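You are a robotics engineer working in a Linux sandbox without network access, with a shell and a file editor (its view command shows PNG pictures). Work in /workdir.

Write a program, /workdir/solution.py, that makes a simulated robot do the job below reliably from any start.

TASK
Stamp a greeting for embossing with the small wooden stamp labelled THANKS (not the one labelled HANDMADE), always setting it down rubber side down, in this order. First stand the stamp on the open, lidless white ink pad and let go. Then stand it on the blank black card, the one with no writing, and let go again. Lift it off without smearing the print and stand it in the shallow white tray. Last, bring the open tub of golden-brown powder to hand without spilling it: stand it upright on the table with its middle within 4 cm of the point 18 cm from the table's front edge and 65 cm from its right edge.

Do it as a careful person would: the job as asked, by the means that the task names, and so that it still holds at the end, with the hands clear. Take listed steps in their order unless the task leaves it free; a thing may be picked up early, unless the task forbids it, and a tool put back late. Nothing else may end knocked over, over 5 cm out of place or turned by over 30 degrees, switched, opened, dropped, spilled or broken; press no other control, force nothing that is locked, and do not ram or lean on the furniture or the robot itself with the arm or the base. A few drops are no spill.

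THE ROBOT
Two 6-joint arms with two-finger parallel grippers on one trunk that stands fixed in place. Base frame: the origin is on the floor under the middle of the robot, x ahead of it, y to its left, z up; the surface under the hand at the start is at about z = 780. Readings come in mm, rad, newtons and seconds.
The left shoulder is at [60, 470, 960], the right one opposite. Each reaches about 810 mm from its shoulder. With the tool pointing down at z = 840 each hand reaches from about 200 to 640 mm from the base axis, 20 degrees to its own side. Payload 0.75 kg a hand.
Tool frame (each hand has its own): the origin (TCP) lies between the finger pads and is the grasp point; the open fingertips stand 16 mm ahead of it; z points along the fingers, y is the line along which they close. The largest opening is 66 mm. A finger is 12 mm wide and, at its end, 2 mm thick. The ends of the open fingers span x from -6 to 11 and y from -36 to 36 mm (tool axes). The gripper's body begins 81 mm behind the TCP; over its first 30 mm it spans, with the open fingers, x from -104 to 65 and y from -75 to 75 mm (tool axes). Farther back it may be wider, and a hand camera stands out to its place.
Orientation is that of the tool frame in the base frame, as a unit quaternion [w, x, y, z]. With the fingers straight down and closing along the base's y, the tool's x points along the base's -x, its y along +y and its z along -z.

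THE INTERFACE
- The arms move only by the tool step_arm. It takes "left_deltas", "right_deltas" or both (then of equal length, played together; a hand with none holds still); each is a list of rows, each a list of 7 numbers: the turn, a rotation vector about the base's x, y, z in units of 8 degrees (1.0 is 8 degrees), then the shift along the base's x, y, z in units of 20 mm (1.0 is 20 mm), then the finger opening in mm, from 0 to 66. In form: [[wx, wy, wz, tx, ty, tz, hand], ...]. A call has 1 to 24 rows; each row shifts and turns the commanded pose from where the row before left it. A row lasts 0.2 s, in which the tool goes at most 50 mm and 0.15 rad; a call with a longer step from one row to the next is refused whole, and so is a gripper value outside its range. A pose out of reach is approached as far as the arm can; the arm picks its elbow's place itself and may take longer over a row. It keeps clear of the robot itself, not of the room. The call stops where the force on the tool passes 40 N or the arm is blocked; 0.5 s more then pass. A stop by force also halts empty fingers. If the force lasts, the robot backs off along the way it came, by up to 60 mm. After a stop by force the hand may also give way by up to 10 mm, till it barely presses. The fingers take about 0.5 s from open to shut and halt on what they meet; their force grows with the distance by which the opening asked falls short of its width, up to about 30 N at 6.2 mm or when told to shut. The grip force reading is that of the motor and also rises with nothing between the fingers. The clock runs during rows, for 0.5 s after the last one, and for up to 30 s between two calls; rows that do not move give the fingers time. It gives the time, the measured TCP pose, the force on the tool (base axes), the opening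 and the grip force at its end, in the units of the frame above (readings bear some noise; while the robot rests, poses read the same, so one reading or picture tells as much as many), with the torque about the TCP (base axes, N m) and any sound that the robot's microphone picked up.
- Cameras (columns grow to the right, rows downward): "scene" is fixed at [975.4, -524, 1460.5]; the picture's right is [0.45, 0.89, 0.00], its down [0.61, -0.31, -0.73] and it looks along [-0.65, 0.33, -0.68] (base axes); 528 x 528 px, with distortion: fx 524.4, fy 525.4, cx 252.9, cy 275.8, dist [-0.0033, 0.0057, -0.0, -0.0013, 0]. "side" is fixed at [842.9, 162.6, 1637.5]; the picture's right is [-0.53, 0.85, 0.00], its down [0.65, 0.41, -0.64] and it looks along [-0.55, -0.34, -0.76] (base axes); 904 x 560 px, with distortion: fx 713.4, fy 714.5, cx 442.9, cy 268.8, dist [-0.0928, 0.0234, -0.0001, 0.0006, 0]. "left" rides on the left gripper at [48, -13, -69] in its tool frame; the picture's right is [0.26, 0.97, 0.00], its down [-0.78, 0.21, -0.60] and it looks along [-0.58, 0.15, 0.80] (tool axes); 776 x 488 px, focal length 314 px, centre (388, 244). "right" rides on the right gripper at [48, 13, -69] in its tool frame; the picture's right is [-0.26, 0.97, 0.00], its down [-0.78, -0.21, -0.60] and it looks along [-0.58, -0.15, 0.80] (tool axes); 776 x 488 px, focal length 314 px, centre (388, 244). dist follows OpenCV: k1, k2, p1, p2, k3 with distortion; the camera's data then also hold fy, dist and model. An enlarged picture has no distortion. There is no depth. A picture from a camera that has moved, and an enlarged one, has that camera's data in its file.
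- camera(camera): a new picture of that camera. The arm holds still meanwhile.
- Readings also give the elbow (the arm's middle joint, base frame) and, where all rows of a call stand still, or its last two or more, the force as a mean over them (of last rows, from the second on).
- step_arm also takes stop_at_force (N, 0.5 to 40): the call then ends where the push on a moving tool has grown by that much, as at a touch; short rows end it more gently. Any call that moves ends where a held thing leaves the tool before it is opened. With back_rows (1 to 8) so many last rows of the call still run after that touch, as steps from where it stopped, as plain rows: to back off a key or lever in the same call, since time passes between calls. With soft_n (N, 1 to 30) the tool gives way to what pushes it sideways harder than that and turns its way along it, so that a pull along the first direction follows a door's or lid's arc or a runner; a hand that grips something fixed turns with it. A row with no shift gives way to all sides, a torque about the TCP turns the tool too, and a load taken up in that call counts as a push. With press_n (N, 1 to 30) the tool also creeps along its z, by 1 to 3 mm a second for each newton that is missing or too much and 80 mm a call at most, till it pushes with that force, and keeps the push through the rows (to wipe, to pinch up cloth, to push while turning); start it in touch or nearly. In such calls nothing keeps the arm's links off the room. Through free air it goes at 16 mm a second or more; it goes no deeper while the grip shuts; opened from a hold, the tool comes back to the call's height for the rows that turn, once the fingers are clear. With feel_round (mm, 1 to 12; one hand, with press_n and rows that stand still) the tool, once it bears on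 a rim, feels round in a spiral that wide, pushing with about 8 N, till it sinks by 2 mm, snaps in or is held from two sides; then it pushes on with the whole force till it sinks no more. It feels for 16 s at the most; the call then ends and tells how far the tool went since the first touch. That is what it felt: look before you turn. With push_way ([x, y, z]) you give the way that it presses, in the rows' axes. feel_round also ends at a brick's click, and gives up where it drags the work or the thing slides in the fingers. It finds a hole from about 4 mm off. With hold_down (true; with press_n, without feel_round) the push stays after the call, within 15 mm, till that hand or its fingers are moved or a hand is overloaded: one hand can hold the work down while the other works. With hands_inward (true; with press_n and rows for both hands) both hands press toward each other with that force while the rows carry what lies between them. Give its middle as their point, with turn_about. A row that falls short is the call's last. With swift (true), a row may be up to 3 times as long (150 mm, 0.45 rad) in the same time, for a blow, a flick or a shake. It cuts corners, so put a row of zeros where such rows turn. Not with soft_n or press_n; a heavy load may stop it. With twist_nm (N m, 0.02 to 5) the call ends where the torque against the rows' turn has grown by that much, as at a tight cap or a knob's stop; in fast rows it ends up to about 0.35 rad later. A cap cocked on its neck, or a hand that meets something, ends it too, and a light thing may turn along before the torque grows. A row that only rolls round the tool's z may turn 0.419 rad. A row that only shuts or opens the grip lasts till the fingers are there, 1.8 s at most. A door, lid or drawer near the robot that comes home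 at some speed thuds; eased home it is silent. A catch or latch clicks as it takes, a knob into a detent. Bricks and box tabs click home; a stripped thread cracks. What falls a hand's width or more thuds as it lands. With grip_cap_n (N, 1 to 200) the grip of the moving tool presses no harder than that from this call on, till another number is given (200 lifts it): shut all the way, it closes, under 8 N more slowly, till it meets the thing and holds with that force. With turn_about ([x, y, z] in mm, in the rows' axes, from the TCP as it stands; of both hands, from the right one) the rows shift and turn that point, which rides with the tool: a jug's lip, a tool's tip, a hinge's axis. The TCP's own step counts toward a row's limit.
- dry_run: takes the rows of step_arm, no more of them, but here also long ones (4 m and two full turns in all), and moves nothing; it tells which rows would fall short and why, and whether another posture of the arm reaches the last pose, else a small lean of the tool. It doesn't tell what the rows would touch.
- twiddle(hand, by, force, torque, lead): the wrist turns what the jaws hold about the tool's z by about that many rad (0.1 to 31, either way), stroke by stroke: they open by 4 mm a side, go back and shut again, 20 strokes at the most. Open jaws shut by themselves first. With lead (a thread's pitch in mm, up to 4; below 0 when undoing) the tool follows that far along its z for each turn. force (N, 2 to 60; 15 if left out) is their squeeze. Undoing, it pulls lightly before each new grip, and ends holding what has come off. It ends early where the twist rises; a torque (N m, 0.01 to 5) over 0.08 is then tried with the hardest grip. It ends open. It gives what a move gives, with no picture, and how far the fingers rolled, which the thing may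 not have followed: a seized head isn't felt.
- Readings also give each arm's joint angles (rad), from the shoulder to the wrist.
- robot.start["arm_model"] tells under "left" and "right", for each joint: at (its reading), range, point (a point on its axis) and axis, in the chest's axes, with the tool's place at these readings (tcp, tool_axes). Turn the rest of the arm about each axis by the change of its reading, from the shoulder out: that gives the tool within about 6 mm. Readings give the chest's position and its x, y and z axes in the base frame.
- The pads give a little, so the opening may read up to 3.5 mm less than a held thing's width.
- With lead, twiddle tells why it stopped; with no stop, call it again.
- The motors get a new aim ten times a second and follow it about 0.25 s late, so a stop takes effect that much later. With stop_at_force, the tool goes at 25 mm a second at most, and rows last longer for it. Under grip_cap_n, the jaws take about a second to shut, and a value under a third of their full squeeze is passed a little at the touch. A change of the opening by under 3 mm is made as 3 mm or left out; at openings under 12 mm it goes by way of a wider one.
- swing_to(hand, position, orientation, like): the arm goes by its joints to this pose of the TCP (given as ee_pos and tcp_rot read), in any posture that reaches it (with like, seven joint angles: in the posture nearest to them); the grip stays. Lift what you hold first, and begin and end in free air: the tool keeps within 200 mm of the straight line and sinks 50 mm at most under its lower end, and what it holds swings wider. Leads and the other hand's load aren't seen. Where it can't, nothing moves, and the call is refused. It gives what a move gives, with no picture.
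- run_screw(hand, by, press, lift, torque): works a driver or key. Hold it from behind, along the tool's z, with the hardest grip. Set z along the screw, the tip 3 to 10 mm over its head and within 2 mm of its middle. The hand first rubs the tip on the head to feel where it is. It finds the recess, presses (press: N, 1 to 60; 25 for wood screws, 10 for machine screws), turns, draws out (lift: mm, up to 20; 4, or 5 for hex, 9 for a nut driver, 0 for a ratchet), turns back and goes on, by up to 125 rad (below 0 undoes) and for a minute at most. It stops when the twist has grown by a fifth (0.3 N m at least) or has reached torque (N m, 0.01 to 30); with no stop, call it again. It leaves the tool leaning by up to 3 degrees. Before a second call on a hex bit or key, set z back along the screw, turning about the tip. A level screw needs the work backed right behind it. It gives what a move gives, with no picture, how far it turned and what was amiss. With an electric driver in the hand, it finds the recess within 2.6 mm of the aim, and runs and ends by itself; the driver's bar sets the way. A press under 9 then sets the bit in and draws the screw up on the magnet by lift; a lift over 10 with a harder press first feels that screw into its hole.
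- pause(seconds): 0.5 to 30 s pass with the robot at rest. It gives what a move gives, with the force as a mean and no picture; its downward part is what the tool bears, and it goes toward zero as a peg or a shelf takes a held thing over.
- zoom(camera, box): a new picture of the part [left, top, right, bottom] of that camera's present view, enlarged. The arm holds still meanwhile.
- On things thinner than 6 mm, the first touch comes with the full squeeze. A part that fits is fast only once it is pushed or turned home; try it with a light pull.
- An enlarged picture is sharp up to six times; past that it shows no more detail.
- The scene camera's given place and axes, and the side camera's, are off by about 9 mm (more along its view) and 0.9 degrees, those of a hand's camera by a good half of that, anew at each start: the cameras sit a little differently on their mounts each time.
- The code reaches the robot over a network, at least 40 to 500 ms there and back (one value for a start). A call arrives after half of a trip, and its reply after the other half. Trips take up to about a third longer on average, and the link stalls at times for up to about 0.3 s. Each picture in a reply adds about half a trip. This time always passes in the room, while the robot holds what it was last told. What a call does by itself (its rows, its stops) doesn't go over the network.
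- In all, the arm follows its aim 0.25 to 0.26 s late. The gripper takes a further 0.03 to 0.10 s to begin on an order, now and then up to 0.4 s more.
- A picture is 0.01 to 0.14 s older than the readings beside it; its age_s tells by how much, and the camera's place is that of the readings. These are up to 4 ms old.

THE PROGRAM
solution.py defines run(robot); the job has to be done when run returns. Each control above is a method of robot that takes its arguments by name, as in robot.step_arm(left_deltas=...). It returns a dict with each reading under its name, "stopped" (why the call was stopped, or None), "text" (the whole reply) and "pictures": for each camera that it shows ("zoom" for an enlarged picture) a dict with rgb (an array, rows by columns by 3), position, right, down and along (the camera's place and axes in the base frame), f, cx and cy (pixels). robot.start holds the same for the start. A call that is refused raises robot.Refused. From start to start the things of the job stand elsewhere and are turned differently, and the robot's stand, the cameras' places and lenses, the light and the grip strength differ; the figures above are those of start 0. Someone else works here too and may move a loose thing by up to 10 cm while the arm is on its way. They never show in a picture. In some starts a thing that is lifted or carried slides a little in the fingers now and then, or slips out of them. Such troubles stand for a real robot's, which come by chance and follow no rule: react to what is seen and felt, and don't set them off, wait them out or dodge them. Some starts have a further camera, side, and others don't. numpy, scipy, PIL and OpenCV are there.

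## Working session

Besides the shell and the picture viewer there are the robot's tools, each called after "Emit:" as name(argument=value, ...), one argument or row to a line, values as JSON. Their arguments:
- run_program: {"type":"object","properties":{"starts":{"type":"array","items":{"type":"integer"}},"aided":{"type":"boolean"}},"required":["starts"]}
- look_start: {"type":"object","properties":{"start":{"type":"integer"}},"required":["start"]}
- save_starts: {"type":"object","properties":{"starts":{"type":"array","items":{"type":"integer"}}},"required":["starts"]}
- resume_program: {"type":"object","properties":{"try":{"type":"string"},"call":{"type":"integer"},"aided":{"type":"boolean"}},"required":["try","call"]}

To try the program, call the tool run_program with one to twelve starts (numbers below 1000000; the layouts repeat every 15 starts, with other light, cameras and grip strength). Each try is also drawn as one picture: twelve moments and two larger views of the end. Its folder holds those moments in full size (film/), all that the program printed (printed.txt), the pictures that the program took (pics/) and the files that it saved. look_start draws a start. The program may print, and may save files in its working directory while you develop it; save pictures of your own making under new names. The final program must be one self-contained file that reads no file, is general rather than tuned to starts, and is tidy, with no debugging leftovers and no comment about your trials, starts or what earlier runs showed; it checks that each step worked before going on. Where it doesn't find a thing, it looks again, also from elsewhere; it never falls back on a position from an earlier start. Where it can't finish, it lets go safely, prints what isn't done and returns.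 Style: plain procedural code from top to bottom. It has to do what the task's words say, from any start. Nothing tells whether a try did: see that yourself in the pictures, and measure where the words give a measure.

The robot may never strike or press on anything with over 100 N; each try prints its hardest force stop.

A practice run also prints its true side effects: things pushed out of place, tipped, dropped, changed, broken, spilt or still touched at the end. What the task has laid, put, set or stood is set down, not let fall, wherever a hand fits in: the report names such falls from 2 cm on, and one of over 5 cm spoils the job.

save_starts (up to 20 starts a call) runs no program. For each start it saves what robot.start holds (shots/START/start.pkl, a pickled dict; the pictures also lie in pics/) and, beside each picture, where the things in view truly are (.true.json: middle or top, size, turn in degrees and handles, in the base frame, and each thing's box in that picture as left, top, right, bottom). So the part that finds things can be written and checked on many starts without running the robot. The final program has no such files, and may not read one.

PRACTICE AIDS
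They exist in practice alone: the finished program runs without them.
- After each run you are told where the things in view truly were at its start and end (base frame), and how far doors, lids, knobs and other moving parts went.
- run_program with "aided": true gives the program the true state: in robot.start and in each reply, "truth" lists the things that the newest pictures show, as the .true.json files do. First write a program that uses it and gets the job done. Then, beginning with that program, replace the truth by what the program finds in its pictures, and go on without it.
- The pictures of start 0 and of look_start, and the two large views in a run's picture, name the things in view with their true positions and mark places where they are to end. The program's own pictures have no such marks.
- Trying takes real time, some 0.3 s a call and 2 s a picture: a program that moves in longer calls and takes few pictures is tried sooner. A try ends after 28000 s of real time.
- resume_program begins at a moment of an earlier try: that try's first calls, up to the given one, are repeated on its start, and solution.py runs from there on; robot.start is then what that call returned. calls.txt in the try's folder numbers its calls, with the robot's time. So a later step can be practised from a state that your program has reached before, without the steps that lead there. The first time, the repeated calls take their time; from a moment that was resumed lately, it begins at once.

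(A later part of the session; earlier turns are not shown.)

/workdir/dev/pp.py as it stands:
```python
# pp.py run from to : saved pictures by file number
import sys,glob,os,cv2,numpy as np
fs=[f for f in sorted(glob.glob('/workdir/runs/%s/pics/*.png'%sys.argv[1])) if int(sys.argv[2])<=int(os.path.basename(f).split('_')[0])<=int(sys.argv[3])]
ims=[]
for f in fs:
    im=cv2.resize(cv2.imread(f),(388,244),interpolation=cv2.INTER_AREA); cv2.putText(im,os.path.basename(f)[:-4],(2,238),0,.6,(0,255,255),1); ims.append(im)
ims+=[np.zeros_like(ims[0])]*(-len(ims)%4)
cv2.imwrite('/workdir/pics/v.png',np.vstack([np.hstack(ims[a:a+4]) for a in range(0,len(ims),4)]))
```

Emit:
resume_program(
  try="036_start130",
  call=189,
  aided=true,
)

```text
start 130: the program ran to its end; ended at 365 s after 1 calls; force stops 0; side effects: powder tub is still touched; picture: runs/037_start130/film.png
truly, at the start (base frame, mm): thanks wood stamp middle [282.0, -68.0, 793.0], turned -169.0 degrees; clear ink pad middle [405.0, -165.0, 787.0], turned 100.0 degrees; blank black card middle [350.0, -20.0, 780.0], its own corners [[315.0, 19.0, 780.0], [319.0, -63.0, 780.0], [385.0, -59.0, 780.0], [381.0, 23.0, 780.0]], 100% lying open; powder catch tray middle [344.0, 191.0, 791.0], turned -98.0 degrees; champagne powder tub middle [697.0, -225.0, 807.0], turned -141.0 degrees; table front strip top [325.0, -150.0, 780.0], turned -90.0 degrees; thank you stamp middle [550.0, 119.0, 788.0], turned -90.0 degrees; love stamp middle [568.0, 127.0, 788.0], turned -90.0 degrees; big dandelion stamp middle [579.0, 69.0, 788.0], turned -90.0 degrees; second dandelion stamp middle [580.0, 88.0, 788.0], turned -90.0 degrees; hello stamp middle [589.0, 141.0, 788.0], turned -90.0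 degrees; clear stamp sheet middle [608.0, 117.0, 786.0], turned -66.0 degrees; wish stamp middle [626.0, 151.0, 788.0], turned -90.0 degrees; sage ink lid middle [620.0, 235.0, 793.0], turned -85.0 degrees; sage ink pad middle [620.0, 235.0, 787.0], turned -85.0 degrees; flower mug sticker middle [692.0, 18.0, 788.0], turned -90.0 degrees
truly, at the end (base frame, mm): thanks wood stamp middle [342.0, 192.0, 797.0], turned 113.0 degrees; clear ink pad middle [405.0, -165.0, 787.0], turned 100.0 degrees; blank black card middle [350.0, -19.0, 780.0], its own corners [[315.0, 20.0, 780.0], [319.0, -62.0, 780.0], [385.0, -59.0, 780.0], [380.0, 23.0, 780.0]], 100% lying open; powder catch tray middle [344.0, 191.0, 791.0], turned -98.0 degrees; champagne powder tub middle [695.0, -225.0, 828.0], turned -142.0 degrees; table front strip top [325.0, -150.0, 780.0], turned -90.0 degrees; right clip middle [654.0, -258.0, 838.0], turned to 96.0 degrees (shut 0.0, open 95.0); left clip middle [735.0, -194.0, 842.0], turned to 62.0 degrees (shut 0.0, open 95.0); black birthday card middle [781.0, -130.0, 786.0], its own corners [[731.0, -112.0, 786.0], [774.0, -182.0, 786.0], [830.0, -148.0, 786.0], [787.0, -78.0, 786.0]], 100% lying open; flower mug sticker middle [692.0, 18.0, 788.0], turned -90.0 degrees; green dandelion panel middle [721.0, 31.0, 787.0], its own corners [[661.0, 65.0, 787.0], [667.0, -12.0, 787.0], [780.0, -3.0, 787.0], [775.0, 74.0, 787.0]], 100% lying open; floral paper panel middle [719.0, 33.0, 787.0], its own corners [[647.0, 74.0, 786.0], [659.0, -25.0, 786.0], [791.0, -9.0, 787.0], [779.0, 90.0, 787.0]], 100% lying open; big dandelion stamp middle [579.0, 69.0, 788.0], turned -90.0 degrees; puffball stamp middle [633.0, 82.0, 788.0], turned -90.0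 degrees; tiny bud stamp middle [651.0, 85.0, 788.0], turned -90.0 degrees; white card layer middle [779.0, 69.0, 786.0], its own corners [[697.0, 102.0, 787.0], [726.0, -2.0, 786.0], [861.0, 35.0, 786.0], [832.0, 139.0, 786.0]], 100% lying open
truly, parts that move: heat tool switch slides from 0 (shut) to 8 (open) mm: 0 at the start, 0 to 0 on the way, 0 at the end; right clip turns from 0 (shut) to 95 (open) degrees: 96 at the start, 96 to 96 on the way, 96 at the end; left clip turns from 0 (shut) to 95 (open) degrees: 62 at the start, 62 to 62 on the way, 62 at the end; buttons tub left clip turns from 0 (shut) to 95 (open) degrees: -0 at the start, -0 to -0 on the way, -0 at the end
{'right_ee_pos': [659.4, -188.0, 851.1], 'right_gripper_width': 8.1, 'right_finger_force': 33.1, 'right_wrist_force': [-0.7, -0.4, -9.0], 'stopped': None} ht joints allow a turn about the tool's z of: [3.491, -2.618]
chest position: [-0.0, 0.1, 959.9]
chest axes: [[1.0, 0.0, 0.0], [0.0, 1.0, 0.0], [0.0, 0.0, 1.0]]
[{'name': 'thanks wood stamp', 'centre': [342.0, 192.0, 797.0], 'size': [50.0, 28.0, 26.0], 'yaw': 113.0, 'tilt': 0, 'foot_top_z': [784.0, 810.0]}, {'name': 'champagne powder tub', 'centre': [695.0, -225.0, 828.0], 'size': [77.0, 110.0, 42.0], 'yaw': -142.0, 'tilt': 1, 'foot_top_z': [806.0, 850.0]}]
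```

Emit:
resume_program(
  try="036_start130",
  call=190,
  aided=true,
)

```text
start 130: the program ran to its end; ended at 368 s after 1 calls; force stops 0; side effects: none; picture: runs/038_start130/film.png
truly, at the start (base frame, mm): thanks wood stamp middle [282.0, -68.0, 793.0], turned -169.0 degrees; clear ink pad middle [405.0, -165.0, 787.0], turned 100.0 degrees; blank black card middle [350.0, -20.0, 780.0], its own corners [[315.0, 19.0, 780.0], [319.0, -63.0, 780.0], [385.0, -59.0, 780.0], [381.0, 23.0, 780.0]], 100% lying open; powder catch tray middle [344.0, 191.0, 791.0], turned -98.0 degrees; champagne powder tub middle [697.0, -225.0, 807.0], turned -141.0 degrees; table front strip top [325.0, -150.0, 780.0], turned -90.0 degrees; thank you stamp middle [550.0, 119.0, 788.0], turned -90.0 degrees; love stamp middle [568.0, 127.0, 788.0], turned -90.0 degrees; big dandelion stamp middle [579.0, 69.0, 788.0], turned -90.0 degrees; second dandelion stamp middle [580.0, 88.0, 788.0], turned -90.0 degrees; hello stamp middle [589.0, 141.0, 788.0], turned -90.0 degrees; clear stamp sheet middle [608.0, 117.0, 786.0], turned -66.0 degrees; wish stamp middle [626.0, 151.0, 788.0], turned -90.0 degrees; sage ink lid middle [620.0, 235.0, 793.0], turned -85.0 degrees; sage ink pad middle [620.0, 235.0, 787.0], turned -85.0 degrees; flower mug sticker middle [692.0, 18.0, 788.0], turned -90.0 degrees
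truly, at the end (base frame, mm): thanks wood stamp middle [342.0, 192.0, 797.0], turned 113.0 degrees; clear ink pad middle [405.0, -165.0, 787.0], turned 100.0 degrees; blank black card middle [350.0, -19.0, 780.0], its own corners [[315.0, 20.0, 780.0], [319.0, -62.0, 780.0], [385.0, -59.0, 780.0], [380.0, 23.0, 780.0]], 100% lying open; powder catch tray middle [344.0, 191.0, 791.0], turned -98.0 degrees; champagne powder tub middle [657.0, -229.0, 807.0], turned -145.0 degrees; table front strip top [325.0, -150.0, 780.0], turned -90.0 degrees; right clip middle [614.0, -259.0, 816.0], turned to 96.0 degrees (shut 0.0, open 95.0); left clip middle [699.0, -200.0, 822.0], turned to 62.0 degrees (shut 0.0, open 95.0); black birthday card middle [781.0, -130.0, 786.0], its own corners [[731.0, -112.0, 786.0], [774.0, -182.0, 786.0], [830.0, -148.0, 786.0], [787.0, -78.0, 786.0]], 100% lying open; flower mug sticker middle [692.0, 18.0, 788.0], turned -90.0 degrees; green dandelion panel middle [721.0, 31.0, 787.0], its own corners [[661.0, 65.0, 787.0], [667.0, -12.0, 787.0], [780.0, -3.0, 787.0], [775.0, 74.0, 787.0]], 100% lying open; floral paper panel middle [719.0, 33.0, 787.0], its own corners [[647.0, 74.0, 786.0], [659.0, -25.0, 786.0], [791.0, -9.0, 787.0], [779.0, 90.0, 787.0]], 100% lying open; puffball stamp middle [633.0, 82.0, 788.0], turned -90.0 degrees; tiny bud stamp middle [651.0, 85.0, 788.0], turned -90.0 degrees; second dandelion stamp middle [580.0, 88.0, 788.0], turned -90.0 degrees; kraft gift tag middle [510.0, 465.0, 780.0], its own corners [[485.0, 491.0, 780.0], [490.0, 421.0, 780.0], [536.0, 425.0, 780.0], [531.0, 494.0, 780.0]], 100% lying open
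truly, parts that move: right clip turns from 0 (shut) to 95 (open) degrees: 96 at the start, 96 to 96 on the way, 96 at the end; left clip turns from 0 (shut) to 95 (open) degrees: 62 at the start, 62 to 62 on the way, 62 at the end
{'right_ee_pos': [603.6, -198.9, 858.3], 'right_gripper_width': 0.0, 'right_finger_force': 26.3, 'right_wrist_force': [-0.2, -0.9, 0.8], 'stopped': 'stopped in row 7 (right hand): the held thing left the tool; the commanded pose is now the measured one'} xes: [[1.0, 0.0, 0.0], [0.0, 1.0, 0.0], [0.0, 0.0, 1.0]]
stopped in row 7 (right hand): the held thing left the tool; the commanded pose is now the measured one
[{'name': 'thanks wood stamp', 'centre': [342.0, 192.0, 797.0], 'size': [50.0, 28.0, 26.0], 'yaw': 113.0, 'tilt': 0, 'foot_top_z': [784.0, 810.0]}, {'name': 'champagne powder tub', 'centre': [657.0, -229.0, 807.0], 'size': [77.0, 110.0, 42.0], 'yaw': -145.0, 'tilt': 0, 'foot_top_z': [786.0, 828.0]}]
```

```bash
cd /workdir; cp final_v2.py solution.py; md5sum solution.py
```

```text
ea73a55347ab477d2375fa2514c02eed  solution.py
```

```bash
cd /workdir; python3 - <<'EOF'
import glob,json,os,numpy as np
for run in sorted(glob.glob('runs/03[56]_start*')):
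    fs=sorted([f for f in glob.glob(run+'/pics/*.json') if 'true' not in f and not os.path.basename(f).startswith('000')],key=lambda f:int(os.path.basename(f).split('_')[0]))
    js=[json.load(open(f)) for f in fs]; key=[k for k in js[0] if 'pos' in k][0]
    z=np.array([j[key][2] for j in js])[19:]
    print(run[-3:], ''.join('^' if v>955 else '-' if v>895 else '.' for v in z), open(run+'/printed.txt').read().strip(),
          open(run+'/solution.py').read()==open('solution.py').read())
EOF
grep -n "open(\|truth\|dbg\|pickle\|imwrite" solution.py; python3 -c "import ast;ast.parse(open('/workdir/solution.py').read());print('parses')"
```

```text
120 -...--^--..--....-^-....--^^^^-^^^ All steps are done. True
121 -....--^--...--......-^-...........--^^^--^^^ All steps are done. True
122 -....--^--....--.......-^-...........^^^--^^^ All steps are done. True
123 -.....--^--...-.......-^........^^^--^^^ All steps are done. True
124 -.-^^-.........--^--.......--......-^........^^^--^^^ All steps are done. True
125 -...--^--..--.....-^--........--^^^--^^^ All steps are done. True
126 -^^^--...--^--..---.....-^-......-^^^--^^^ All steps are done. True
127 --.....--^--..--.....-^-....-^^^^-^^^ All steps are done. True
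128 -....--^--....--....-^-.......--^^^^-^^^ All steps are done. True
129 -.....--^--..--.....-^.......^^^..^^^-.^^^ All steps are done. True
130 -........--^--.-----------^-...--^^^-.^-.^^^ All steps are done. True
131 -....--^--..--.....-^-.....-^^^--^^^ All steps are done. True
132 -....--^--.--.....-^-....--^^^--^^^ All steps are done. True
133 -..---^--....--.......-^-..............-^^^--^^^ All steps are done. True
134 -.-...--^--.--......-^.......^^^--^^^ All steps are done. True
parses
```

```bash
cd /workdir/dev; ls ../runs/035_start126/pics/*.png | sed 's/.*\///' | sed -n 22,34p | tr '\n' ' '; python3 pp.py 035_start126 52 84
```

```text
048_left.png 050_left.png 057_right.png 062_right.png 066_right.png 068_right.png 073_right.png 075_right.png 078_right.png 080_right.png 092_right.png 097_right.png 108_right.png 
```

View /workdir/pics/v.png

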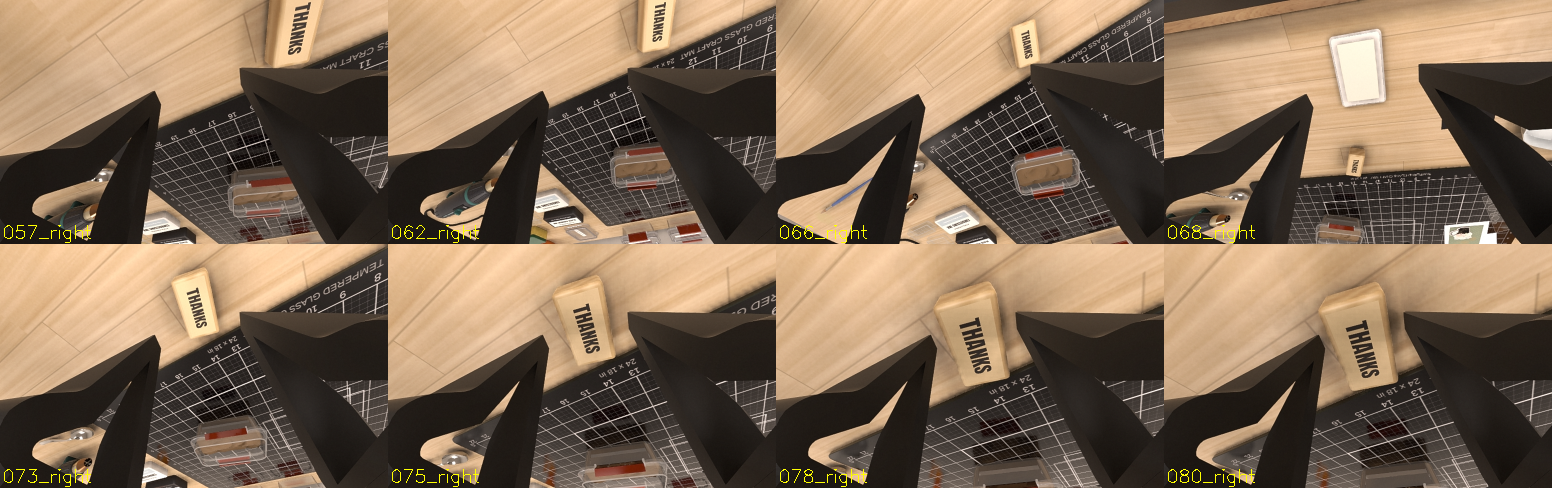

